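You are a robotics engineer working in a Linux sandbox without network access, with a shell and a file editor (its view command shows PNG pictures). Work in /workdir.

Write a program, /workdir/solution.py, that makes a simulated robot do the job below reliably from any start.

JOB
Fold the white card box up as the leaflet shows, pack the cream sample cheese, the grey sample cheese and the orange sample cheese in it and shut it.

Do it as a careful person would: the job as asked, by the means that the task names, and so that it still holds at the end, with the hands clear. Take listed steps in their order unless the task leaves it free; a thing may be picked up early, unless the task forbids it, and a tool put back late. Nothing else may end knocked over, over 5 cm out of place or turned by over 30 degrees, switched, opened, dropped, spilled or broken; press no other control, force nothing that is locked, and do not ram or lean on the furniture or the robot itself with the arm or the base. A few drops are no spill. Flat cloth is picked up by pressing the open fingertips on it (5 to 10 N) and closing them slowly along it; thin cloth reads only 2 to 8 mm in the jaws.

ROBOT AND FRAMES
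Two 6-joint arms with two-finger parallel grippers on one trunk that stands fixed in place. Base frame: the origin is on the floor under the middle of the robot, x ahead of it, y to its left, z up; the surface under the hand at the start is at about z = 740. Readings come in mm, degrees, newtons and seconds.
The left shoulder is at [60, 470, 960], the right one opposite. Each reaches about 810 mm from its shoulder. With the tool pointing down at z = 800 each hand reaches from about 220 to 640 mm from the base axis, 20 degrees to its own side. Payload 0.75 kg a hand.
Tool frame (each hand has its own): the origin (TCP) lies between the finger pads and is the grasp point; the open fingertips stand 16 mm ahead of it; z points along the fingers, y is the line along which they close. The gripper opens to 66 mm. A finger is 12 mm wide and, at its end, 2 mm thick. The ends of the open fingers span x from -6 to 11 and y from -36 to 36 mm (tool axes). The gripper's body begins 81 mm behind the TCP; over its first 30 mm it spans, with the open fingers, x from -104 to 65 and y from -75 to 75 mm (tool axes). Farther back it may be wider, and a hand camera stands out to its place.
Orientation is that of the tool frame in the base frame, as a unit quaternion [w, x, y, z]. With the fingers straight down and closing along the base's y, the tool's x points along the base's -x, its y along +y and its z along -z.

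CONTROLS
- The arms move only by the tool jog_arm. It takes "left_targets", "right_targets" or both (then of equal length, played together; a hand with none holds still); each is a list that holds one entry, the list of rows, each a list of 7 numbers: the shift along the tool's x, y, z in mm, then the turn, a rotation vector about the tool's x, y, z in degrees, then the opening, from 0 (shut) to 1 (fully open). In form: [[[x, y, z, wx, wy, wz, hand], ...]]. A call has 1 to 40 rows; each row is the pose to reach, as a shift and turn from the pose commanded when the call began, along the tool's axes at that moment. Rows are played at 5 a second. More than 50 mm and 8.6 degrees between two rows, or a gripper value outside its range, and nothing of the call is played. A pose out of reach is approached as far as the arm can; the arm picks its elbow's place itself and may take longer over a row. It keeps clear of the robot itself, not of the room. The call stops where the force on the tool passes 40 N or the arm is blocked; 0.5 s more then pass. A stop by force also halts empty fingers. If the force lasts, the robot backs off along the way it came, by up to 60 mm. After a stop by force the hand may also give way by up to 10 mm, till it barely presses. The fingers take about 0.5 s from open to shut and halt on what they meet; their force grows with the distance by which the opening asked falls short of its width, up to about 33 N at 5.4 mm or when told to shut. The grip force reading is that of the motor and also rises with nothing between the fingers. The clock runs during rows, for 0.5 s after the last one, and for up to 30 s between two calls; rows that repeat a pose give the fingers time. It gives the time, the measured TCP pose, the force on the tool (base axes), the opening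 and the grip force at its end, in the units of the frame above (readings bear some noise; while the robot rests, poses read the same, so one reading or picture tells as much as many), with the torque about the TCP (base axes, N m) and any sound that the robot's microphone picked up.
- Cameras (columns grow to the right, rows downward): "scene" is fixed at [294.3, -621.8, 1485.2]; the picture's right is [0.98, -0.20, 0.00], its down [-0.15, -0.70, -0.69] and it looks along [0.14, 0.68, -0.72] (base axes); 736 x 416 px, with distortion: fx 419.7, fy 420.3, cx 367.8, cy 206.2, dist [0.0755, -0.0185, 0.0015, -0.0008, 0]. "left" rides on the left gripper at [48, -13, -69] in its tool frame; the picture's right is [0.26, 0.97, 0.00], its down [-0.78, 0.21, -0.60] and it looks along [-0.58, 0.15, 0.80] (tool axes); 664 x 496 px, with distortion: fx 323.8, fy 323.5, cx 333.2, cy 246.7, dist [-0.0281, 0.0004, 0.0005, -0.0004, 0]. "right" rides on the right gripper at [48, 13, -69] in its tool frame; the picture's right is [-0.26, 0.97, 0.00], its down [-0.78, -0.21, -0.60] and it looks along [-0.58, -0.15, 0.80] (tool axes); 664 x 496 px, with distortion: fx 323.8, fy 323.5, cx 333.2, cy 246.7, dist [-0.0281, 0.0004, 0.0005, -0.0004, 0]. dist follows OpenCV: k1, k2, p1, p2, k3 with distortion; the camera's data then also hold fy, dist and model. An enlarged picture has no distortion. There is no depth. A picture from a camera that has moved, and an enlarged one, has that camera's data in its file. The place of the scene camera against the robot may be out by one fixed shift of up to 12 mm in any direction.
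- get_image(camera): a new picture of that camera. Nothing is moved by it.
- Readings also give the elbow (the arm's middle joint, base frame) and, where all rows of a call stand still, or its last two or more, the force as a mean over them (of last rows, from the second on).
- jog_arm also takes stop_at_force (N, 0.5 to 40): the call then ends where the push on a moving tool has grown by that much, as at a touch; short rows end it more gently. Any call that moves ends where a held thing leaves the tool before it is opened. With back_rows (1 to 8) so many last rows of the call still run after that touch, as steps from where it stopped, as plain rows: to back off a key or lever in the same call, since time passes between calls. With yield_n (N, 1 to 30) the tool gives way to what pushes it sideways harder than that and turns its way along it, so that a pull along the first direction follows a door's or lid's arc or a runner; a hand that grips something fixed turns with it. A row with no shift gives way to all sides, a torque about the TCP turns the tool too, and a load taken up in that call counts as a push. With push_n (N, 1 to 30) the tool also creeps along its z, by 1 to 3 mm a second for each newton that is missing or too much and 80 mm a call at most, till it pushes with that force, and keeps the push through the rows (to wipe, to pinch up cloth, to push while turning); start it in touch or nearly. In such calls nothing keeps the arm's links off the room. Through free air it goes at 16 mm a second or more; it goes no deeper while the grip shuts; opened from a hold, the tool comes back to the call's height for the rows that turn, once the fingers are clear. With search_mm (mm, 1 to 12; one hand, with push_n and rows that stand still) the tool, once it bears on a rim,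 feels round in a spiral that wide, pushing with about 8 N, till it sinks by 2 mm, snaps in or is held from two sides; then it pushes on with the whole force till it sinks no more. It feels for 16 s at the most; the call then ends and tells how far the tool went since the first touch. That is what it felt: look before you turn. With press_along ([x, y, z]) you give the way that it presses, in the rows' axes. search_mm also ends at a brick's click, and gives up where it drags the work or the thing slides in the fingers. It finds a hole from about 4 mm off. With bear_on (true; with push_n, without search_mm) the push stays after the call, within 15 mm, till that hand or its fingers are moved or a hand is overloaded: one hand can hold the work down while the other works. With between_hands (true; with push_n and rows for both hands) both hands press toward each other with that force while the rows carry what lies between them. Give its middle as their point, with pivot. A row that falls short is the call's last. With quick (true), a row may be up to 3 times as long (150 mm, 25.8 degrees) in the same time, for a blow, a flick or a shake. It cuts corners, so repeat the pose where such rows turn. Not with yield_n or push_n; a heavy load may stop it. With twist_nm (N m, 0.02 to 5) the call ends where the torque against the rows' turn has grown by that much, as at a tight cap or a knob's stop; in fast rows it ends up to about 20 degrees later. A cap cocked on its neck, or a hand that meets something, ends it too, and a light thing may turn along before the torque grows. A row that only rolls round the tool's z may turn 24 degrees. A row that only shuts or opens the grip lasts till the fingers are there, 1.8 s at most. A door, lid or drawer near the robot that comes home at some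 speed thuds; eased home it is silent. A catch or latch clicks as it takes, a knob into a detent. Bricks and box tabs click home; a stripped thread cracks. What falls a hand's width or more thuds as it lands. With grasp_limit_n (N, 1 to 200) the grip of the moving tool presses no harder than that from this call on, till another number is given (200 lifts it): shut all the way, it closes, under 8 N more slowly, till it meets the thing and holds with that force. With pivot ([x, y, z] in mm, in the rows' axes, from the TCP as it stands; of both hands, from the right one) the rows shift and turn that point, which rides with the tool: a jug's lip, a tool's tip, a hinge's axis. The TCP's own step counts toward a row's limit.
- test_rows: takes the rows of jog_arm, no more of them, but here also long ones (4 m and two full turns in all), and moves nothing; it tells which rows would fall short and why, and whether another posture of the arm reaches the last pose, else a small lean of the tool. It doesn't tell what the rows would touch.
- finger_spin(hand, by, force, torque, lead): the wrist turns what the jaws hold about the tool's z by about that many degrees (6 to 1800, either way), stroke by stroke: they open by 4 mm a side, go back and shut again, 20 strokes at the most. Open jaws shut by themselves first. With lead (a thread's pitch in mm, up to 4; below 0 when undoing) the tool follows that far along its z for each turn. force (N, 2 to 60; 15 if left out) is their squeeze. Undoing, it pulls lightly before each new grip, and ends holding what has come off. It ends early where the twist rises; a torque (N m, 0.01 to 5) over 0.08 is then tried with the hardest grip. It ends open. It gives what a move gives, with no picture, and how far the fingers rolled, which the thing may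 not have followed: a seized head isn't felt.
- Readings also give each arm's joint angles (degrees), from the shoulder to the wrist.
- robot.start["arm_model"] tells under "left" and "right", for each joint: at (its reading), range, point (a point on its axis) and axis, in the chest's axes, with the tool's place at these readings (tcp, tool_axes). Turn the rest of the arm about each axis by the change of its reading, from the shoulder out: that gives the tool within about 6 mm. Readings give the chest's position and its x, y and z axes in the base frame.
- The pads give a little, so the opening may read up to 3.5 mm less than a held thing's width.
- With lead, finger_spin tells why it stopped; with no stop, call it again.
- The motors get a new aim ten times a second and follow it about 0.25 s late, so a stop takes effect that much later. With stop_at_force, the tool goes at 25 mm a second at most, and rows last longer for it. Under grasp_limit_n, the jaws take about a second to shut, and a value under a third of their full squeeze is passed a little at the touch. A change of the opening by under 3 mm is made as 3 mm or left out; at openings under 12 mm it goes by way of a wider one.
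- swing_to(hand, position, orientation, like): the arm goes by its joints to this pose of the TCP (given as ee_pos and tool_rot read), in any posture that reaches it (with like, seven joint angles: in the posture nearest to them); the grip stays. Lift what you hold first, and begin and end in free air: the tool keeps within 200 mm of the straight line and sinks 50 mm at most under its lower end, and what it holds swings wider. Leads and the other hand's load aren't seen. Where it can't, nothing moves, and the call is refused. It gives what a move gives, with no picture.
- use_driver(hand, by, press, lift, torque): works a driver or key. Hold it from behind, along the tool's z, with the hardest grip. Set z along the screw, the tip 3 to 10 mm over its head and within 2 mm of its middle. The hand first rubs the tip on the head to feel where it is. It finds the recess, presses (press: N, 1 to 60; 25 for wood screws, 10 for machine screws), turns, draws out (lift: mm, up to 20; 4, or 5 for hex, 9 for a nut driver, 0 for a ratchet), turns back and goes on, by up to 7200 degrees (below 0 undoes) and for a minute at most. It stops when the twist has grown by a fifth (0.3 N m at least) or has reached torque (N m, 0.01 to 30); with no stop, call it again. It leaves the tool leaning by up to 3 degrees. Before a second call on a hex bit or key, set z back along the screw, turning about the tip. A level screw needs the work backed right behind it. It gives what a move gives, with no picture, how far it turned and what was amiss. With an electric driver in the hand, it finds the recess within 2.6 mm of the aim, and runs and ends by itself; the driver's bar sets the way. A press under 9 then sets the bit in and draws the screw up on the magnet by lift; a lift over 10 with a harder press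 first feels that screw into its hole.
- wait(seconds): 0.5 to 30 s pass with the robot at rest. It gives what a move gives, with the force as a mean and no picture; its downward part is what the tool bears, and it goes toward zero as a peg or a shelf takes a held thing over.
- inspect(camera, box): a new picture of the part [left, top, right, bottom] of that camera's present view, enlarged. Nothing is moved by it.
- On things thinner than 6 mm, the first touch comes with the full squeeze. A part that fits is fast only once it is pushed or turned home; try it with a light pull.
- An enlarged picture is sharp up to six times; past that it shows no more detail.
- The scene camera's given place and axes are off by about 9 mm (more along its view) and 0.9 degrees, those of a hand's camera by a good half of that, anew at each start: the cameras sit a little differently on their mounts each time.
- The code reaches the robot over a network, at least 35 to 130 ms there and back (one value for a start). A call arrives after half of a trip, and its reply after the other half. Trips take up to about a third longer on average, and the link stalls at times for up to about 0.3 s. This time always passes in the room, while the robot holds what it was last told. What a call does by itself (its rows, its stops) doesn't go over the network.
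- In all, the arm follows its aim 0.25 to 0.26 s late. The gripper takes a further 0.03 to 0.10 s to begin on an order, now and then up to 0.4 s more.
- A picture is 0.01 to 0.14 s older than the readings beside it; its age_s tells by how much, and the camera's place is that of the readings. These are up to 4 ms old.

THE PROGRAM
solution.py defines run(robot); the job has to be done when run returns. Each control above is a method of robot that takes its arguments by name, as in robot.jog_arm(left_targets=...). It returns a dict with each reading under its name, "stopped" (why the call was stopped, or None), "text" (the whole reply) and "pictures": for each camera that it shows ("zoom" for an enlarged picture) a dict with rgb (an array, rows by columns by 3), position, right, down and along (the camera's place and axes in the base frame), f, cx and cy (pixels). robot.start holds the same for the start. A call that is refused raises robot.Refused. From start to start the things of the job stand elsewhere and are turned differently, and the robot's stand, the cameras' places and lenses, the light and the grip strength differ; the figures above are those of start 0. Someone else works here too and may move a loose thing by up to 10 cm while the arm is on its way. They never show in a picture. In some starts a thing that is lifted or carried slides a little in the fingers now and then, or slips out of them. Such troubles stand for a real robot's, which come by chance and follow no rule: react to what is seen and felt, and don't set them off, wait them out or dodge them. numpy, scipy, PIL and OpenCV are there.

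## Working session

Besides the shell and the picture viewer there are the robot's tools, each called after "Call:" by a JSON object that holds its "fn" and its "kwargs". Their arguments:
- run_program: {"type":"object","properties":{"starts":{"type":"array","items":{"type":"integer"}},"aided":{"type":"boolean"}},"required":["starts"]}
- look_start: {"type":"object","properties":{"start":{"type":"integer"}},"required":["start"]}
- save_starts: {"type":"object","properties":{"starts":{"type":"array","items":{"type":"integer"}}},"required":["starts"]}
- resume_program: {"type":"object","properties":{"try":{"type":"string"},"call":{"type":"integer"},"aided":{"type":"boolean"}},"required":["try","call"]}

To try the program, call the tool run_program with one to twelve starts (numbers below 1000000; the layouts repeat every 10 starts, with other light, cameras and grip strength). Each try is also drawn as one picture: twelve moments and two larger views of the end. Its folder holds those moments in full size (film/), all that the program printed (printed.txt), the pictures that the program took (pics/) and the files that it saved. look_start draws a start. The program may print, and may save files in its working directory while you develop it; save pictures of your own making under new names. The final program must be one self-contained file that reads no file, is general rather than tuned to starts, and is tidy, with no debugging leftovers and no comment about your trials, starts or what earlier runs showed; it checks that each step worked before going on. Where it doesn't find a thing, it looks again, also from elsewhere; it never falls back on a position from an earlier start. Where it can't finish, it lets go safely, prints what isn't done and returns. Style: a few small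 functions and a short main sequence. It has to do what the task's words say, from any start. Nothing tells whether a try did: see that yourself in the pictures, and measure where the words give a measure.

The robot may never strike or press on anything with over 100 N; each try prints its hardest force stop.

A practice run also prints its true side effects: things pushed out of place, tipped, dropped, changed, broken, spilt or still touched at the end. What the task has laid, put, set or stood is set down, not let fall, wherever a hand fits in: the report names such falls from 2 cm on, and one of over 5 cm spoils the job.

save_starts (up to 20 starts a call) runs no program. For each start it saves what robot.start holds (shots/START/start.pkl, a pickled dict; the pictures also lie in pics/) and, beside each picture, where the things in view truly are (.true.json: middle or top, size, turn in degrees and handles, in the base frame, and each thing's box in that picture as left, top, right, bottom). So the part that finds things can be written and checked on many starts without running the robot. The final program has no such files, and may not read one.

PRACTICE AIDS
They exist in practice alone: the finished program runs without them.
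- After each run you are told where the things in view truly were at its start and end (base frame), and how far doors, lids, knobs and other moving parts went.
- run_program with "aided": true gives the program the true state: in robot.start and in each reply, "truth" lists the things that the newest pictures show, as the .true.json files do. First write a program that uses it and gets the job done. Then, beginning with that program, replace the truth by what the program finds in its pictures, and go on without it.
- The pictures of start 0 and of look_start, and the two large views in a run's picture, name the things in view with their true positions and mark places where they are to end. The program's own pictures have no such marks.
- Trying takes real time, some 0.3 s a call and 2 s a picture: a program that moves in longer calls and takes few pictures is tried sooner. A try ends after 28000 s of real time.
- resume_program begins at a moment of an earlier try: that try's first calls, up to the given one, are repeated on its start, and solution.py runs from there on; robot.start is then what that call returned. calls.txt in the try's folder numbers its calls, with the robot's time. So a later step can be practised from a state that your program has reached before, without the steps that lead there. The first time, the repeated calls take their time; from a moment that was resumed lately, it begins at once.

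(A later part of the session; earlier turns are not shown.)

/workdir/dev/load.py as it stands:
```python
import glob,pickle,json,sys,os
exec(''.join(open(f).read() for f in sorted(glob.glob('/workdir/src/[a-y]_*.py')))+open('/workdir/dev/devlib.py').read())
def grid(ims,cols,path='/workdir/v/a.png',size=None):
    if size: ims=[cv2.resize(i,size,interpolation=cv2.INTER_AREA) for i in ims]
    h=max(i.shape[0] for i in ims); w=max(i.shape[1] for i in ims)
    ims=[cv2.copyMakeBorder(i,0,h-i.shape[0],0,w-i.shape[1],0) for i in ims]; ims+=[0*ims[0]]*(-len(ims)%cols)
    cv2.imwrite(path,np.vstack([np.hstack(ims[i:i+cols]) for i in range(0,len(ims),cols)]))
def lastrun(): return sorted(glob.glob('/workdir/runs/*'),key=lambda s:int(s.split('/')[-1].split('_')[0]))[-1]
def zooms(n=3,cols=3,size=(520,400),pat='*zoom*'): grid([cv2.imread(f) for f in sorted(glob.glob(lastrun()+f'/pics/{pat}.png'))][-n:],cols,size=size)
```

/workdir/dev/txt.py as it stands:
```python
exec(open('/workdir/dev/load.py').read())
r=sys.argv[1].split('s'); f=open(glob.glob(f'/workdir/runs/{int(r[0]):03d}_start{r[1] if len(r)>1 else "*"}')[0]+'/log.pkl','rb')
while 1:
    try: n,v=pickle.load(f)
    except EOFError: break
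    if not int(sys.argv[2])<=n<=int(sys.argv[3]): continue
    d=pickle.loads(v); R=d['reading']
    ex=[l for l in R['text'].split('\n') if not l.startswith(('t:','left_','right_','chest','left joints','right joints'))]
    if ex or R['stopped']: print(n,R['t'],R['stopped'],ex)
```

Call:
{"fn": "run_program", "kwargs": {"starts": [1,2,4,6,7,9], "aided": true}}

```text
start 1: the program ran to its end; ended at 581 s after 330 calls; force stops 5, the hardest at 41 N; side effects: none; picture: runs/059_start1/film.png
truly, at the start (base frame, mm): white card box middle [393.0, -31.0, 741.0], turned 175.0 degrees; cream sample cheese middle [346.0, 221.0, 759.0], turned -56.0 degrees; white card box inside top [393.0, -32.0, 743.0], turned 175.0 degrees; grey sample cheese middle [591.0, 218.0, 758.0], turned 105.0 degrees; orange sample cheese middle [614.0, 326.0, 757.0], turned -135.0 degrees; white card box right side middle [292.0, -22.0, 741.0], turned to -0.0 degrees (shut 90.0, open 0.0); white card box back wall middle [384.0, -137.0, 741.0], turned to -0.0 degrees (shut 90.0, open 0.0); white card box right back ear middle [284.0, -127.0, 741.0], turned to 0.0 degrees (shut 90.0, open 0.0); white card box front wall middle [402.0, 75.0, 741.0], turned to -0.0 degrees (shut 90.0, open 0.0); white card box right front ear middle [302.0, 85.0, 741.0], turned to -0.0 degrees (shut 90.0, open 0.0); white card box left side middle [494.0, -39.0, 741.0], turned to -0.0 degrees (shut 90.0, open 0.0); white card box left back ear middle [485.0, -145.0, 741.0], turned to 0.0 degrees (shut 90.0, open 0.0); white card box wall top middle [405.0, 103.0, 741.0], turned to -0.0 degrees (shut 90.0, open 0.0); white card box lid middle [376.0, -237.0, 741.0], turned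 to 0.0 degrees (shut 90.0, open 0.0); white card box right lid wing middle [285.0, -233.0, 741.0], turned to 0.0 degrees (shut 90.0, open 0.0); white card box inner wall middle [407.0, 130.0, 741.0], turned to 0.0 degrees (shut 90.0, open 0.0)
truly, at the end (base frame, mm): white card box middle [396.0, -69.0, 742.0], turned -178.0 degrees; cream sample cheese middle [346.0, 221.0, 759.0], turned -56.0 degrees; white card box inside top [396.0, -71.0, 743.0], turned -178.0 degrees; grey sample cheese middle [591.0, 218.0, 758.0], turned 105.0 degrees; orange sample cheese middle [614.0, 326.0, 757.0], turned -135.0 degrees; white card box right front ear middle [344.0, 13.0, 767.0], turned to 79.8 degrees (shut 90.0, open 0.0); white card box inner wall middle [390.0, 93.0, 742.0], turned to -0.0 degrees (shut 90.0, open 0.0); white card box wall top middle [391.0, 65.0, 742.0], turned to -0.0 degrees (shut 90.0, open 0.0); white card box front wall middle [392.0, 37.0, 742.0], turned to 0.2 degrees (shut 90.0, open 0.0); white card box left front ear middle [443.0, 16.0, 768.0], turned to 79.4 degrees (shut 90.0, open 0.0); white card box right side middle [318.0, -72.0, 766.0], turned to 87.0 degrees (shut 90.0, open 0.0); white card box left side middle [474.0, -66.0, 766.0], turned to 84.9 degrees (shut 90.0, open 0.0); white card box right back ear middle [348.0, -149.0, 767.0], turned to 90.2 degrees (shut 90.0, open 0.0); white card box left back ear middle [450.0, -145.0, 768.0], turned to 90.4 degrees (shut 90.0, open 0.0); white card box lid flap middle [407.0, -372.0, 742.0], turned to 0.4 degrees (shut 90.0, open 0.0); white card box back wall middle [400.0, -175.0, 742.0], turned to -0.0 degrees (shut 90.0, open 0.0)
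truly, parts that move: white card box right side turns from 90 (shut) to 0 (open) degrees: -0 at the start, -0 to 146.2 on the way, 87 at the end; white card box back wall turns from 90 (shut) to 0 (open) degrees: -0 at the start, -0 to 0.2 on the way, -0 at the end; white card box right back ear turns from 90 (shut) to 0 (open) degrees: 0 at the start, -27.9 to 172 on the way, 90.2 at the end; white card box front wall turns from 90 (shut) to 0 (open) degrees: -0 at the start, -0 to 0.3 on the way, 0.2 at the end; white card box right front ear turns from 90 (shut) to 0 (open) degrees: -0 at the start, -27.9 to 157.9 on the way, 79.8 at the end; white card box left side turns from 90 (shut) to 0 (open) degrees: -0 at the start, -0 to 142 on the way, 84.9 at the end; white card box left back ear turns from 90 (shut) to 0 (open) degrees: 0 at the start, -16.5 to 172 on the way, 90.4 at the end; white card box wall top turns from 90 (shut) to 0 (open) degrees: -0 at the start, -0 to -0 on the way, -0 at the end
cal off [1.1 1.  0.3] agree 0.91 edge 200.0
Hitch: the grey cheese does not stay in its place
[128] 398,-77,-7 s+=86/85; Hitch: the arm was stopped: stopped in row 5 (right hand): the force on the tool passed its limit at 40 N (the readings are from after the stop); the commanded pose is now the measured one
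[180] 410,-69,3 s-=92/87; [196] 411,-69,3 be-=88/90; [224] 401,-74,1 be+=90/91; [240] 401,-73,1 fe-=79/80; [256] 401,-71,2 fe+=80/80; Hitch: the arm was stopped: stopped in row 3 (left hand): the force on the tool passed its limit at 41 N (the readings are from after the stop); the commanded pose is now the measured one
Hitch: the arm was stopped: stopped in row 3 (left hand): the force on the tool passed its limit at 40 N (the readings are from after the stop); the commanded pose is now the measured one
Hitch: the arm was stopped: stopped in row 3 (left hand): the force on the tool passed its limit at 40 N (the readings are from after the stop); the commanded pose is now the measured one
Hitch: the arm was stopped: stopped in row 3 (left hand): the force on the tool passed its limit at 40 N (the readings are from after the stop); the commanded pose is now the measured one
[328] 398,-68,2 rim=3/-0 inner=3/-0; Not done: folding the box, packing the cream cheese, packing the grey cheese, packing the orange cheese, shutting the box (these panels are not folded: ['rim', 'inner']).

start 2: the program ran to its end; ended at 818 s after 407 calls; force stops 4, the hardest at 41 N; side effects: none; picture: runs/059_start2/film.png
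truly, at the start (base frame, mm): white card box middle [441.0, 24.0, 741.0], turned -162.0 degrees; cream sample cheese middle [352.0, 282.0, 759.0], turned 102.0 degrees; white card box inside top [442.0, 23.0, 743.0], turned -162.0 degrees; grey sample cheese middle [445.0, 251.0, 758.0], turned -130.0 degrees; orange sample cheese middle [605.0, 263.0, 757.0], turned -51.0 degrees; white card box right side middle [345.0, -7.0, 741.0], turned to -0.0 degrees (shut 90.0, open 0.0); white card box right back ear middle [378.0, -108.0, 741.0], turned to 0.0 degrees (shut 90.0, open 0.0); white card box right front ear middle [312.0, 95.0, 741.0], turned to -0.0 degrees (shut 90.0, open 0.0); white card box inner wall middle [391.0, 178.0, 741.0], turned to 0.0 degrees (shut 90.0, open 0.0); white card box wall top middle [400.0, 152.0, 741.0], turned to -0.0 degrees (shut 90.0, open 0.0); white card box front wall middle [408.0, 125.0, 741.0], turned to -0.0 degrees (shut 90.0, open 0.0); white card box back wall middle [474.0, -77.0, 741.0], turned to -0.0 degrees (shut 90.0, open 0.0); white card box right lid wing middle [421.0, -204.0, 741.0], turned to 0.0 degrees (shut 90.0, open 0.0); white card box left front ear middle [504.0, 158.0, 741.0], turned to -0.0 degrees (shut 90.0, open 0.0); white card box lid middle [506.0, -173.0, 741.0], turned to 0.0 degrees (shut 90.0, open 0.0); white card box left side middle [537.0, 56.0, 741.0], turned to -0.0 degrees (shut 90.0, open 0.0)
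truly, at the end (base frame, mm): white card box middle [392.0, 44.0, 742.0], turned -176.0 degrees; cream sample cheese middle [352.0, 282.0, 759.0], turned 102.0 degrees; white card box inside top [392.0, 42.0, 743.0], turned -176.0 degrees; grey sample cheese middle [445.0, 251.0, 758.0], turned -130.0 degrees; orange sample cheese middle [605.0, 263.0, 757.0], turned -51.0 degrees; white card box wall top middle [386.0, 122.0, 791.0], turned to 83.2 degrees (shut 90.0, open 0.0); white card box front wall middle [386.0, 126.0, 766.0], turned to 89.4 degrees (shut 90.0, open 0.0); white card box inner wall middle [386.0, 119.0, 767.0], turned to 95.9 degrees (shut 90.0, open 0.0); white card box left front ear middle [433.0, 126.0, 767.0], turned to 89.6 degrees (shut 90.0, open 0.0); white card box right side middle [315.0, 38.0, 766.0], turned to 88.9 degrees (shut 90.0, open 0.0); white card box left side middle [469.0, 50.0, 766.0], turned to 88.8 degrees (shut 90.0, open 0.0); white card box right back ear middle [349.0, -38.0, 766.0], turned to 90.1 degrees (shut 90.0, open 0.0); white card box left back ear middle [447.0, -30.0, 767.0], turned to 90.0 degrees (shut 90.0, open 0.0); white card box back wall middle [400.0, -62.0, 742.0], turned to -0.0 degrees (shut 90.0, open 0.0)
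truly, parts that move: white card box right side turns from 90 (shut) to 0 (open) degrees: -0 at the start, -0 to 145.4 on the way, 88.9 at the end; white card box right back ear turns from 90 (shut) to 0 (open) degrees: 0 at the start, -25.9 to 172 on the way, 90.1 at the end; white card box right front ear turns from 90 (shut) to 0 (open) degrees: -0 at the start, -25.9 to 155.8 on the way, 89.6 at the end; white card box inner wall turns from 90 (shut) to 0 (open) degrees: 0 at the start, -0.1 to 106.5 on the way, 95.9 at the end; white card box wall top turns from 90 (shut) to 0 (open) degrees: -0 at the start, -0 to 110 on the way, 83.2 at the end; white card box front wall turns from 90 (shut) to 0 (open) degrees: -0 at the start, -0.2 to 92.1 on the way, 89.4 at the end; white card box back wall turns from 90 (shut) to 0 (open) degrees: -0 at the start, -1.3 to 3.5 on the way, -0 at the end; white card box right lid wing turns from 90 (shut) to 0 (open) degrees: 0 at the start, 0 to 1.4 on the way, 1 at the end
cal off [ 8.5 -4.1  0.2] agree 0.78 edge 296.0
[103] 393,-77,0 s+=85/84; [128] 399,-76,3 s-=92/87; [144] 400,-77,3 be-=90/90; [160] 398,-79,2 be+=91/90; [176] 399,-78,2 fe-=81/82; [192] 399,-77,3 fe+=82/82; [224] 400,-74,2 rim=60/64 inner=15/10; [248] 402,-71,2 front=51/50;   [276] LOOK True [-0. -1.  0.] 0.83 924 rim:99/82
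[276] 405,-71,1 front=90/90 rim=82/82 inner=89/97;   [318] LOOK True [ 0.  1. -0.] 0.76 865 w+:115/95
[318] 409,31,-2 w+=95/95; Hitch: the arm was stopped: too hard or too far
Hitch: the arm was stopped: stopped in row 3 (right hand): the force on the tool passed its limit at 40 N (the readings are from after the stop); the commanded pose is now the measured one
Hitch: the arm was stopped: stopped in row 3 (right hand): the force on the tool passed its limit at 40 N (the readings are from after the stop); the commanded pose is now the measured one
Hitch: the arm was stopped: too hard or too far
[405] 400,41,4 w-=4/1; Not done: folding the box, packing the cream cheese, packing the grey cheese, packing the orange cheese, shutting the box (these panels are not folded: [('wing', -1)]).

start 4: the program ran to its end; ended at 1194 s after 584 calls; force stops 2, the hardest at 40 N; side effects: none; picture: runs/059_start4/film.png
truly, at the start (base frame, mm): white card box middle [446.0, 40.0, 741.0], turned 177.0 degrees; cream sample cheese middle [622.0, 210.0, 759.0], turned 12.0 degrees; white card box inside top [446.0, 39.0, 743.0], turned 177.0 degrees; grey sample cheese middle [498.0, 277.0, 758.0], turned 162.0 degrees; orange sample cheese middle [295.0, 308.0, 757.0], turned 56.0 degrees; white card box right back ear middle [339.0, -59.0, 741.0], turned to 0.0 degrees (shut 90.0, open 0.0); white card box right side middle [345.0, 46.0, 741.0], turned to -0.0 degrees (shut 90.0, open 0.0); white card box inner wall middle [456.0, 202.0, 741.0], turned to 0.0 degrees (shut 90.0, open 0.0); white card box right lid wing middle [343.0, -164.0, 741.0], turned to 0.0 degrees (shut 90.0, open 0.0); white card box back wall middle [440.0, -66.0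, 741.0], turned to -0.0 degrees (shut 90.0, open 0.0); white card box wall top middle [454.0, 174.0, 741.0], turned to -0.0 degrees (shut 90.0, open 0.0); white card box right front ear middle [352.0, 154.0, 741.0], turned to -0.0 degrees (shut 90.0, open 0.0); white card box lid middle [434.0, -167.0, 741.0], turned to 0.0 degrees (shut 90.0, open 0.0); white card box front wall middle [453.0, 147.0, 741.0], turned to -0.0 degrees (shut 90.0, open 0.0); white card box left back ear middle [541.0, -71.0, 741.0], turned to 0.0 degrees (shut 90.0, open 0.0); white card box left side middle [547.0, 34.0, 741.0], turned to -0.0 degrees (shut 90.0, open 0.0)
truly, at the end (base frame, mm): white card box right back ear middle [358.0, -50.0, 766.0], turned to 89.4 degrees (shut 90.0, open 0.0); white card box back wall middle [407.0, -49.0, 766.0], turned to 87.6 degrees (shut 90.0, open 0.0); white card box right lid wing middle [329.0, 22.0, 768.0], turned to 93.6 degrees (shut 90.0, open 0.0); white card box right side middle [323.0, 26.0, 766.0], turned to 89.7 degrees (shut 90.0, open 0.0); white card box lid middle [400.0, 26.0, 787.0], turned to 94.8 degrees (shut 90.0, open 0.0); white card box left lid wing middle [470.0, 35.0, 768.0], turned to 95.0 degrees (shut 90.0, open 0.0); white card box left side middle [476.0, 40.0, 766.0], turned to 89.7 degrees (shut 90.0, open 0.0); white card box wall top middle [392.0, 111.0, 790.0], turned to 92.9 degrees (shut 90.0, open 0.0); white card box lid flap middle [393.0, 103.0, 764.0], turned to 84.3 degrees (shut 90.0, open 0.0); white card box inner wall middle [392.0, 108.0, 766.0], turned to 86.7 degrees (shut 90.0, open 0.0); white card box front wall middle [392.0, 115.0, 766.0], turned to 89.4 degrees (shut 90.0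, open 0.0)
truly, parts that move: white card box right back ear turns from 90 (shut) to 0 (open) degrees: 0 at the start, -27.9 to 172 on the way, 89.4 at the end; white card box right side turns from 90 (shut) to 0 (open) degrees: -0 at the start, -0 to 146.6 on the way, 89.7 at the end; white card box inner wall turns from 90 (shut) to 0 (open) degrees: 0 at the start, -0.2 to 103.4 on the way, 86.7 at the end; white card box right lid wing turns from 90 (shut) to 0 (open) degrees: 0 at the start, 0 to 162.1 on the way, 93.6 at the end; white card box back wall turns from 90 (shut) to 0 (open) degrees: -0 at the start, -1.3 to 90.5 on the way, 87.6 at the end; white card box wall top turns from 90 (shut) to 0 (open) degrees: -0 at the start, -0 to 111 on the way, 92.9 at the end; white card box right front ear turns from 90 (shut) to 0 (open) degrees: -0 at the start, -27.9 to 156.3 on the way, 89.6 at the end; white card box lid turns from 90 (shut) to 0 (open) degrees: 0 at the start, -2.2 to 94.8 on the way, 94.8 at the end
cal off [-0.9 -5.1 -1. ] agree 0.99 edge 233.0
[103] 400,-77,-6 s+=86/84; [145] 406,-76,-1 s-=85/88; [161] 407,-77,-1 be-=93/91; [177] 407,-78,-1 be+=90/90; [193] 407,-78,-1 fe-=81/84; [209] 405,-77,-0 fe+=81/82; Hitch: the arm was stopped: stopped in row 3 (left hand): the force on the tool passed its limit at 40 N (the readings are from after the stop); the commanded pose is now the measured one
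Hitch: the arm was stopped: stopped in row 3 (left hand): the force on the tool passed its limit at 40 N (the readings are from after the stop); the commanded pose is now the measured one
  [245] LOOK True [-1. -0.  1.] 0.86 1085 inner:15/-0
Hitch: the arm was stopped: too hard or too far
[281] 398,-76,-1 rim=69/65 inner=15/11; [305] 398,-76,-1 front=48/48; [365] 403,-79,-1 front=84/89 rim=99/93 inner=90/87; [407] 410,29,-2 w+=96/95; [437] 408,27,-0 w-=90/94; [472] 409,24,0 flap=58/56; [518] 402,31,3 back=41/41; [538] cream [-31. -21.  20.]; [552] grey [ 34. -23.  20.]; [566] orange [ 2. 29. 18.];   [584] LOOK True [ 1. -2.  1.] 0.90 762 flap:69/84
[584] 399,25,5 back=91/88 lid=94/95 flap=84/84; The box is folded, packed and shut.

start 6: the program ran to its end; ended at 998 s after 502 calls; force stops 0; side effects: none; picture: runs/059_start6/film.png
truly, at the start (base frame, mm): white card box middle [419.0, -2.0, 741.0], turned 167.0 degrees; cream sample cheese middle [378.0, 280.0, 759.0], turned 163.0 degrees; white card box inside top [419.0, -4.0, 743.0], turned 167.0 degrees; grey sample cheese middle [663.0, 274.0, 758.0], turned -3.0 degrees; orange sample cheese middle [462.0, 252.0, 757.0], turned -78.0 degrees; white card box inner wall middle [454.0, 155.0, 741.0], turned to 0.0 degrees (shut 90.0, open 0.0); white card box wall top middle [448.0, 128.0, 741.0], turned to -0.0 degrees (shut 90.0, open 0.0); white card box right front ear middle [344.0, 124.0, 741.0], turned to -0.0 degrees (shut 90.0, open 0.0); white card box right side middle [320.0, 19.0, 741.0], turned to -0.0 degrees (shut 90.0, open 0.0); white card box right back ear middle [298.0, -84.0, 741.0], turned to 0.0 degrees (shut 90.0, open 0.0); white card box front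 wall middle [442.0, 101.0, 741.0], turned to -0.0 degrees (shut 90.0, open 0.0); white card box back wall middle [396.0, -106.0, 741.0], turned to -0.0 degrees (shut 90.0, open 0.0); white card box right lid wing middle [285.0, -188.0, 741.0], turned to 0.0 degrees (shut 90.0, open 0.0); white card box left front ear middle [541.0, 80.0, 741.0], turned to -0.0 degrees (shut 90.0, open 0.0); white card box lid middle [374.0, -205.0, 741.0], turned to -0.0 degrees (shut 90.0, open 0.0); white card box left side middle [518.0, -24.0, 741.0], turned to -0.0 degrees (shut 90.0, open 0.0)
truly, at the end (base frame, mm): white card box middle [403.0, 32.0, 741.0], turned -179.0 degrees; white card box wall top middle [401.0, 110.0, 791.0], turned to 90.4 degrees (shut 90.0, open 0.0); white card box front wall middle [401.0, 114.0, 766.0], turned to 89.4 degrees (shut 90.0, open 0.0); white card box inner wall middle [401.0, 107.0, 766.0], turned to 89.1 degrees (shut 90.0, open 0.0); white card box lid flap middle [401.0, 102.0, 764.0], turned to 84.5 degrees (shut 90.0, open 0.0); white card box right side middle [326.0, 30.0, 766.0], turned to 89.7 degrees (shut 90.0, open 0.0); white card box right lid wing middle [332.0, 26.0, 768.0], turned to 94.0 degrees (shut 90.0, open 0.0); white card box lid middle [403.0, 25.0, 787.0], turned to 94.7 degrees (shut 90.0, open 0.0); white card box left lid wing middle [473.0, 28.0, 768.0], turned to 93.8 degrees (shut 90.0, open 0.0); white card box left side middle [479.0, 33.0, 766.0], turned to 89.7 degrees (shut 90.0, open 0.0); white card box right back ear middle [355.0, -47.0, 766.0], turned to 90.1 degrees (shut 90.0, open 0.0); white card box back wall middle [404.0, -51.0, 766.0], turned to 87.7 degrees (shut 90.0, open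 0.0)
truly, parts that move: white card box inner wall turns from 90 (shut) to 0 (open) degrees: 0 at the start, 0 to 109.1 on the way, 89.1 at the end; white card box wall top turns from 90 (shut) to 0 (open) degrees: -0 at the start, -0 to 113.8 on the way, 90.4 at the end; white card box right front ear turns from 90 (shut) to 0 (open) degrees: -0 at the start, -27.9 to 154.5 on the way, 89.6 at the end; white card box right side turns from 90 (shut) to 0 (open) degrees: -0 at the start, -0 to 146.4 on the way, 89.7 at the end; white card box right back ear turns from 90 (shut) to 0 (open) degrees: 0 at the start, -27.9 to 172 on the way, 90.1 at the end; white card box front wall turns from 90 (shut) to 0 (open) degrees: -0 at the start, -0.2 to 92 on the way, 89.4 at the end; white card box back wall turns from 90 (shut) to 0 (open) degrees: -0 at the start, -1.2 to 90.6 on the way, 87.7 at the end; white card box right lid wing turns from 90 (shut) to 0 (open) degrees: 0 at the start, 0 to 162.6 on the way, 94 at the end
cal off [ 4.1 -2.7  0.2] agree 0.99 edge 290.0
[104] 402,-75,-5 s+=84/84;   [141] LOOK True [-0.  0. -1.] 0.80 888 s-:68/87
[141] 410,-73,2 s-=87/87; [157] 410,-73,2 be-=88/90; [173] 409,-76,0 be+=91/91; [189] 410,-74,0 fe-=81/82; [205] 408,-74,1 fe+=83/83;   [237] LOOK True [ 1. -0. -1.] 0.79 895 inner:120/11
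[237] 410,-70,0 rim=70/67 inner=11/11; [261] 411,-67,1 front=51/51; Hitch: the arm was stopped: stopped in row 1 (left hand): the held thing left the tool; the commanded pose is now the measured one
  [297] LOOK True [-0.  0. -1.] 0.85 920 rim:89/67 inner:2/30
[323] 411,-75,0 front=91/89 rim=95/89 inner=93/90; [365] 411,32,-2 w+=94/94; [390] 408,33,0 w-=92/94; [415] 407,32,1 flap=56/57; [432] 407,32,1 back=37/39; [452] cream [-37. -27.  20.]; [468] grey [ 23. -26.  20.]; [484] orange [-4. 26. 18.];   [502] LOOK True [-0.  4. -0.] 0.79 569 flap:120/84
[502] 407,29,1 back=81/88 lid=101/95 flap=84/84; The box is folded, packed and shut.

start 7: the program ran to its end; ended at 893 s after 424 calls; force stops 0; side effects: none; picture: runs/059_start7/film.png
truly, at the start (base frame, mm): white card box middle [481.0, -2.0, 741.0], turned -180.0 degrees; cream sample cheese middle [505.0, 284.0, 759.0], turned 179.0 degrees; white card box inside top [481.0, -4.0, 743.0], turned -180.0 degrees; grey sample cheese middle [418.0, 259.0, 758.0], turned -172.0 degrees; orange sample cheese middle [584.0, 308.0, 757.0], turned 104.0 degrees; white card box right side middle [380.0, -3.0, 741.0], turned to -0.0 degrees (shut 90.0, open 0.0); white card box right back ear middle [380.0, -108.0, 741.0], turned to 0.0 degrees (shut 90.0, open 0.0); white card box right front ear middle [379.0, 105.0, 741.0], turned to -0.0 degrees (shut 90.0, open 0.0); white card box back wall middle [481.0, -109.0, 741.0], turned to -0.0 degrees (shut 90.0, open 0.0); white card box right lid wing middle [391.0, -213.0, 741.0], turned to 0.0 degrees (shut 90.0, open 0.0); white card box front wall middle [481.0, 104.0, 741.0], turned to -0.0 degrees (shut 90.0, open 0.0); white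 card box wall top middle [480.0, 132.0, 741.0], turned to -0.0 degrees (shut 90.0, open 0.0); white card box lid middle [481.0, -210.0, 741.0], turned to 0.0 degrees (shut 90.0, open 0.0); white card box left side middle [582.0, -2.0, 741.0], turned to -0.0 degrees (shut 90.0, open 0.0); white card box inner wall middle [480.0, 159.0, 741.0], turned to 0.0 degrees (shut 90.0, open 0.0); white card box left back ear middle [582.0, -108.0, 741.0], turned to 0.0 degrees (shut 90.0, open 0.0)
truly, at the end (base frame, mm): white card box middle [408.0, -69.0, 741.0], turned -180.0 degrees; cream sample cheese middle [505.0, 284.0, 759.0], turned 179.0 degrees; white card box inside top [408.0, -70.0, 743.0], turned -180.0 degrees; grey sample cheese middle [418.0, 259.0, 758.0], turned -172.0 degrees; orange sample cheese middle [584.0, 308.0, 757.0], turned 104.0 degrees; white card box right lid wing middle [319.0, -280.0, 742.0], turned to 0.3 degrees (shut 90.0, open 0.0); white card box right back ear middle [359.0, -147.0, 766.0], turned to 89.4 degrees (shut 90.0, open 0.0); white card box lid middle [409.0, -276.0, 741.0], turned to -0.0 degrees (shut 90.0, open 0.0); white card box lid flap middle [410.0, -372.0, 742.0], turned to 0.3 degrees (shut 90.0, open 0.0); white card box back wall middle [409.0, -175.0, 741.0], turned to 0.0 degrees (shut 90.0, open 0.0); white card box right side middle [331.0, -69.0, 766.0], turned to 89.4 degrees (shut 90.0, open 0.0); white card box left back ear middle [458.0, -146.0, 766.0], turned to 90.3 degrees (shut 90.0, open 0.0); white card box left lid wing middle [500.0, -278.0, 742.0], turned to 0.2 degrees (shut 90.0, open 0.0); white card box left side middle [485.0, -68.0, 766.0], turned to 89.4 degrees (shut 90.0,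 open 0.0); white card box wall top middle [407.0, 10.0, 790.0], turned to 91.1 degrees (shut 90.0, open 0.0); white card box inner wall middle [407.0, 6.0, 766.0], turned to 88.1 degrees (shut 90.0, open 0.0)
truly, parts that move: white card box right side turns from 90 (shut) to 0 (open) degrees: -0 at the start, -0 to 145.6 on the way, 89.4 at the end; white card box right back ear turns from 90 (shut) to 0 (open) degrees: 0 at the start, -26.3 to 172 on the way, 89.4 at the end; white card box right front ear turns from 90 (shut) to 0 (open) degrees: -0 at the start, -26.3 to 155.6 on the way, 89.6 at the end; white card box back wall turns from 90 (shut) to 0 (open) degrees: -0 at the start, -0.1 to 2.5 on the way, 0 at the end; white card box right lid wing turns from 90 (shut) to 0 (open) degrees: 0 at the start, 0 to 0.5 on the way, 0.3 at the end; white card box front wall turns from 90 (shut) to 0 (open) degrees: -0 at the start, -0.2 to 91.3 on the way, 89.4 at the end; white card box wall top turns from 90 (shut) to 0 (open) degrees: -0 at the start, -0 to 108.9 on the way, 91.1 at the end; white card box lid turns from 90 (shut) to 0 (open) degrees: 0 at the start, -0.2 to 0.3 on the way, -0 at the end
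cal off [ 4.5 -4.8 -0.1] agree 0.99 edge 338.0
[84] 408,-72,-3 s+=84/84;   [109] LOOK True [ 0. -0.  0.] 0.85 803 s-:61/87
[109] 413,-71,-1 s-=87/87; [125] 413,-72,-1 be-=91/90; [141] 413,-74,-2 be+=91/91; [157] 413,-73,-2 fe-=81/83; [173] 412,-70,-1 fe+=83/84;   [205] LOOK True [-0.  1. -1.] 0.77 806 inner:117/10
[205] 414,-68,-2 rim=71/63 inner=10/10; [229] 415,-67,-2 front=48/49; Hitch: the arm was stopped: stopped in row 1 (left hand): the held thing left the tool; the commanded pose is now the measured one
  [264] LOOK True [-1.  2.  0.] 0.80 711 inner:7/23
Hitch: the arm was stopped: stopped in row 1 (left hand): the held thing left the tool; the commanded pose is now the measured one
[422] 412,-76,0 front=79/89 rim=98/91 inner=90/88; Not done: folding the box, packing the cream cheese, packing the grey cheese, packing the orange cheese, shutting the box (these panels are not folded: ['front', 'rim', 'inner']).

start 9: the program ran to its end; ended at 1124 s after 544 calls; force stops 2, the hardest at 42 N; side effects: none; picture: runs/059_start9/film.png
truly, at the start (base frame, mm): white card box middle [486.0, 1.0, 741.0], turned 165.0 degrees; cream sample cheese middle [492.0, 331.0, 759.0], turned -89.0 degrees; white card box inside top [485.0, -1.0, 743.0], turned 165.0 degrees; grey sample cheese middle [405.0, 250.0, 758.0], turned 52.0 degrees; orange sample cheese middle [536.0, 220.0, 757.0], turned 2.0 degrees; white card box right back ear middle [361.0, -75.0, 741.0], turned to 0.0 degrees (shut 90.0, open 0.0); white card box right lid wing middle [343.0, -179.0, 741.0], turned to 0.0 degrees (shut 90.0, open 0.0); white card box right side middle [388.0, 27.0, 741.0], turned to -0.0 degrees (shut 90.0, open 0.0); white card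 box back wall middle [458.0, -102.0, 741.0], turned to -0.0 degrees (shut 90.0, open 0.0); white card box right front ear middle [416.0, 131.0, 741.0], turned to -0.0 degrees (shut 90.0, open 0.0); white card box lid middle [432.0, -199.0, 741.0], turned to 0.0 degrees (shut 90.0, open 0.0); white card box inner wall middle [528.0, 157.0, 741.0], turned to 0.0 degrees (shut 90.0, open 0.0); white card box wall top middle [521.0, 130.0, 741.0], turned to -0.0 degrees (shut 90.0, open 0.0); white card box front wall middle [514.0, 103.0, 741.0], turned to -0.0 degrees (shut 90.0, open 0.0); white card box lid flap middle [406.0, -292.0, 741.0], turned to 0.0 degrees (shut 90.0, open 0.0); white card box left back ear middle [556.0, -128.0, 741.0], turned to 0.0 degrees (shut 90.0, open 0.0)
truly, at the end (base frame, mm): white card box middle [395.0, 34.0, 741.0], turned -173.0 degrees; white card box wall top middle [386.0, 112.0, 791.0], turned to 87.3 degrees (shut 90.0, open 0.0); white card box front wall middle [386.0, 115.0, 766.0], turned to 89.4 degrees (shut 90.0, open 0.0); white card box inner wall middle [387.0, 108.0, 767.0], turned to 91.8 degrees (shut 90.0, open 0.0); white card box lid flap middle [387.0, 104.0, 764.0], turned to 84.8 degrees (shut 90.0, open 0.0); white card box right side middle [319.0, 25.0, 766.0], turned to 89.7 degrees (shut 90.0, open 0.0); white card box right lid wing middle [325.0, 21.0, 768.0], turned to 90.8 degrees (shut 90.0, open 0.0); white card box lid middle [396.0, 27.0, 787.0], turned to 94.8 degrees (shut 90.0, open 0.0); white card box left lid wing middle [466.0, 37.0, 768.0], turned to 95.8 degrees (shut 90.0, open 0.0); white card box left side middle [472.0, 43.0, 766.0], turned to 89.7 degrees (shut 90.0,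 open 0.0); white card box right back ear middle [356.0, -49.0, 766.0], turned to 89.4 degrees (shut 90.0, open 0.0); white card box back wall middle [405.0, -48.0, 766.0], turned to 87.6 degrees (shut 90.0, open 0.0)
truly, parts that move: white card box right back ear turns from 90 (shut) to 0 (open) degrees: 0 at the start, -23.2 to 172 on the way, 89.4 at the end; white card box right lid wing turns from 90 (shut) to 0 (open) degrees: 0 at the start, 0 to 157 on the way, 90.8 at the end; white card box right side turns from 90 (shut) to 0 (open) degrees: -0 at the start, -0 to 144.4 on the way, 89.7 at the end; white card box back wall turns from 90 (shut) to 0 (open) degrees: -0 at the start, -1.3 to 90.6 on the way, 87.6 at the end; white card box right front ear turns from 90 (shut) to 0 (open) degrees: -0 at the start, -23.2 to 154.5 on the way, 89.6 at the end; white card box lid turns from 90 (shut) to 0 (open) degrees: 0 at the start, -0.3 to 94.8 on the way, 94.8 at the end; white card box inner wall turns from 90 (shut) to 0 (open) degrees: 0 at the start, -0.2 to 106.1 on the way, 91.8 at the end; white card box wall top turns from 90 (shut) to 0 (open) degrees: -0 at the start, -0 to 106.4 on the way, 87.3 at the end
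cal off [-0.4 -1.6 -0.1] agree 1.00 edge 284.0
[113] 396,-77,-5 s+=86/85; [150] 407,-73,3 s-=92/86; [166] 408,-74,3 be-=88/91; [182] 407,-76,2 be+=90/91; [198] 408,-75,2 fe-=80/82; [214] 408,-74,3 fe+=82/82; Hitch: the arm was stopped: stopped in row 3 (left hand): the force on the tool passed its limit at 42 N (the readings are from after the stop); the commanded pose is now the measured one
Hitch: the arm was stopped: stopped in row 3 (left hand): the force on the tool passed its limit at 40 N (the readings are from after the stop); the commanded pose is now the measured one
  [250] LOOK True [ 1.  1. -0.] 0.80 979 inner:18/0
Hitch: the left hand cannot reach [412.  64. 780.]
[301] 402,-71,2 rim=71/62 inner=5/14; [325] 404,-70,2 front=49/50; [353] 406,-70,1 front=96/89 rim=96/87 inner=93/92; [395] 413,29,-4 w+=95/96; [432] 399,37,6 w-=89/91; [467] 397,37,7 flap=55/57; [484] 397,36,7 back=38/40; [498] cream [-29. -27.  20.]; [512] grey [ 31. -27.  20.]; [526] orange [-2. 26. 18.];   [544] LOOK True [ 1.  3. -0.] 0.77 636 flap:123/85
[544] 395,36,7 back=83/88 lid=99/95 flap=85/85; The box is folded, packed and shut.
```

```bash
cd /workdir; for s in 1 2 4 9 6 7; do python3 dev/txt.py 59s$s 0 600 | grep -i "stopped" | cut -c1-40 | tr '\n' ';'; echo; done; python3 dev/logs.py 59s1 l 262 268;  python3 dev/logs.py 59s1 r 140 146; python3 dev/logs.py 59s2 r 324 331; python3 dev/logs.py 59s9 l 220 226;python3 dev/logs.py 59s6 l 211 217
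```

```text
134 212.0 stopped in row 5 (right hand):;265 469.6 stopped in row 3 (left hand): ;283 500.5 stopped in row 3 (left hand): ;301 531.5 stopped in row 3 (left hand): ;319 561.8 stopped in row 3 (left hand): ;
328 679.6 stopped in row 2 (right hand):;359 732.6 stopped in row 3 (right hand):;377 765.8 stopped in row 3 (right hand):;396 799.1 stopped in row 4 (right hand):;
218 450.8 stopped in row 3 (left hand): ;236 484.3 stopped in row 3 (left hand): ;
223 447.9 stopped in row 3 (left hand): ;241 479.3 stopped in row 3 (left hand): ;
288 570.7 stopped in row 1 (left hand): ;
255 555.8 stopped in row 1 (left hand): ;315 657.7 stopped in row 1 (left hand): ;
262 |l w66 tips 18,127,69 18,195,65 e -1,-0,-1 F -5,9,2  399,-72,2 be-=90 be+=90 s-=87 s+=85 fe+=80 fe-=80 
263 |l w66 tips 18,126,15 18,194,8 e -1,2,0 F 1,-2,4  399,-72,2  
264 |l w66 tips 18,127,6 18,195,0 e -2,4,4 F -9,8,26  399,-72,2  
265 |l w60 tips 19,132,5 19,194,1 e 0,1,-0 F 0,-0,-0  399,-71,2  STOP
266 |l w66 tips 6,146,132 5,214,127 e -1,3,-1 F 6,-8,-4  399,-71,2  
268 |l w66 tips 5,145,132 4,213,127 e -4,6,-14 F -1,2,-2  398,-71,2  
142 |r w66 tips -109,-584,251 -73,-526,251 e -0,-1,2 F -4,4,-3  397,-77,-7 fe+=-4 s+=85 be+=-4 
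143 |r w66 tips -119,-583,251 -82,-526,251 e -0,-1,2 F -4,4,-3  397,-77,-7  
144 |r w8 tips 6,-202,17 -0,-194,17 e -3,-3,-2 F -2,0,4  397,-77,-7  
324 |r w64 tips -124,-242,66 -58,-243,67 e -1,3,1 F -6,-6,1  401,34,-2 be-=90 be+=90 w+=95 s-=89 s+=89 inner=97 rim=82 
325 |r w64 tips -122,-246,8 -56,-246,11 e 1,-1,2 F 3,0,3  401,34,-2  
326 |r w66 tips -124,-245,-1 -57,-246,2 e -1,-0,5 F -5,-4,30  401,34,-2  
327 |r w54 tips -113,-245,-0 -57,-245,2 e -0,-1,0 F -17,-14,32  401,34,-2  
328 |r w59 tips -116,-244,-0 -55,-244,3 e -0,-0,0 F -0,2,-1  401,35,-2  STOP
329 |r w54 tips -112,-244,-0 -56,-244,3 e 1,-0,0 F 0,1,0  401,35,-2  
331 |r w62 tips -128,-258,131 -64,-259,134 e -0,-1,2 F 1,1,-4  401,35,-2  
220 |l w66 tips 18,126,69 18,194,67 e -1,1,-2 F -7,9,2  407,-73,3 be+=91 be-=91 s+=86 s-=87 fe+=82 fe-=82 
221 |l w66 tips 16,125,13 16,192,8 e -3,1,-3 F 1,-3,3  407,-73,3  
222 |l w66 tips 15,126,5 15,194,1 e -4,3,3 F -11,9,24  407,-73,3  
223 |l w66 tips 15,127,6 15,194,2 e -0,0,1 F 2,-1,-0  407,-72,3  STOP
224 |l w66 tips 3,145,133 2,213,129 e -1,4,0 F 7,-9,-3  407,-72,3  
226 |l w66 tips 3,144,133 2,212,129 e -3,7,-13 F -2,4,-1  405,-72,3  
211 |l w65 tips 19,125,68 19,192,65 e -1,-1,-4 F -7,9,2  404,-71,1 be-=90 be+=91 s-=88 s+=85 fe+=83 fe-=82 
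212 |l w65 tips 22,124,12 22,191,7 e 3,-0,-4 F 1,-2,3  404,-71,1  
213 |l w65 tips 23,124,6 23,191,1 e 4,1,3 F 3,-5,16  404,-71,1  
214 |l w52 tips 24,137,4 23,191,0 e 4,9,2 F -3,16,24  404,-69,1  
215 |l w47 tips 23,137,3 23,179,27 e 4,10,-5 F -5,16,17  405,-69,1 inner=27 rim=8 fe+=87 fe-=88 
216 |l w65 tips 21,124,45 20,189,62 e 1,0,-2 F 8,-14,-4  405,-69,1 inner=8 rim=1 fe+=83 fe-=82 
217 |l w65 tips 20,125,45 19,190,62 e 1,1,-2 F 8,-13,-4  404,-69,1  
```

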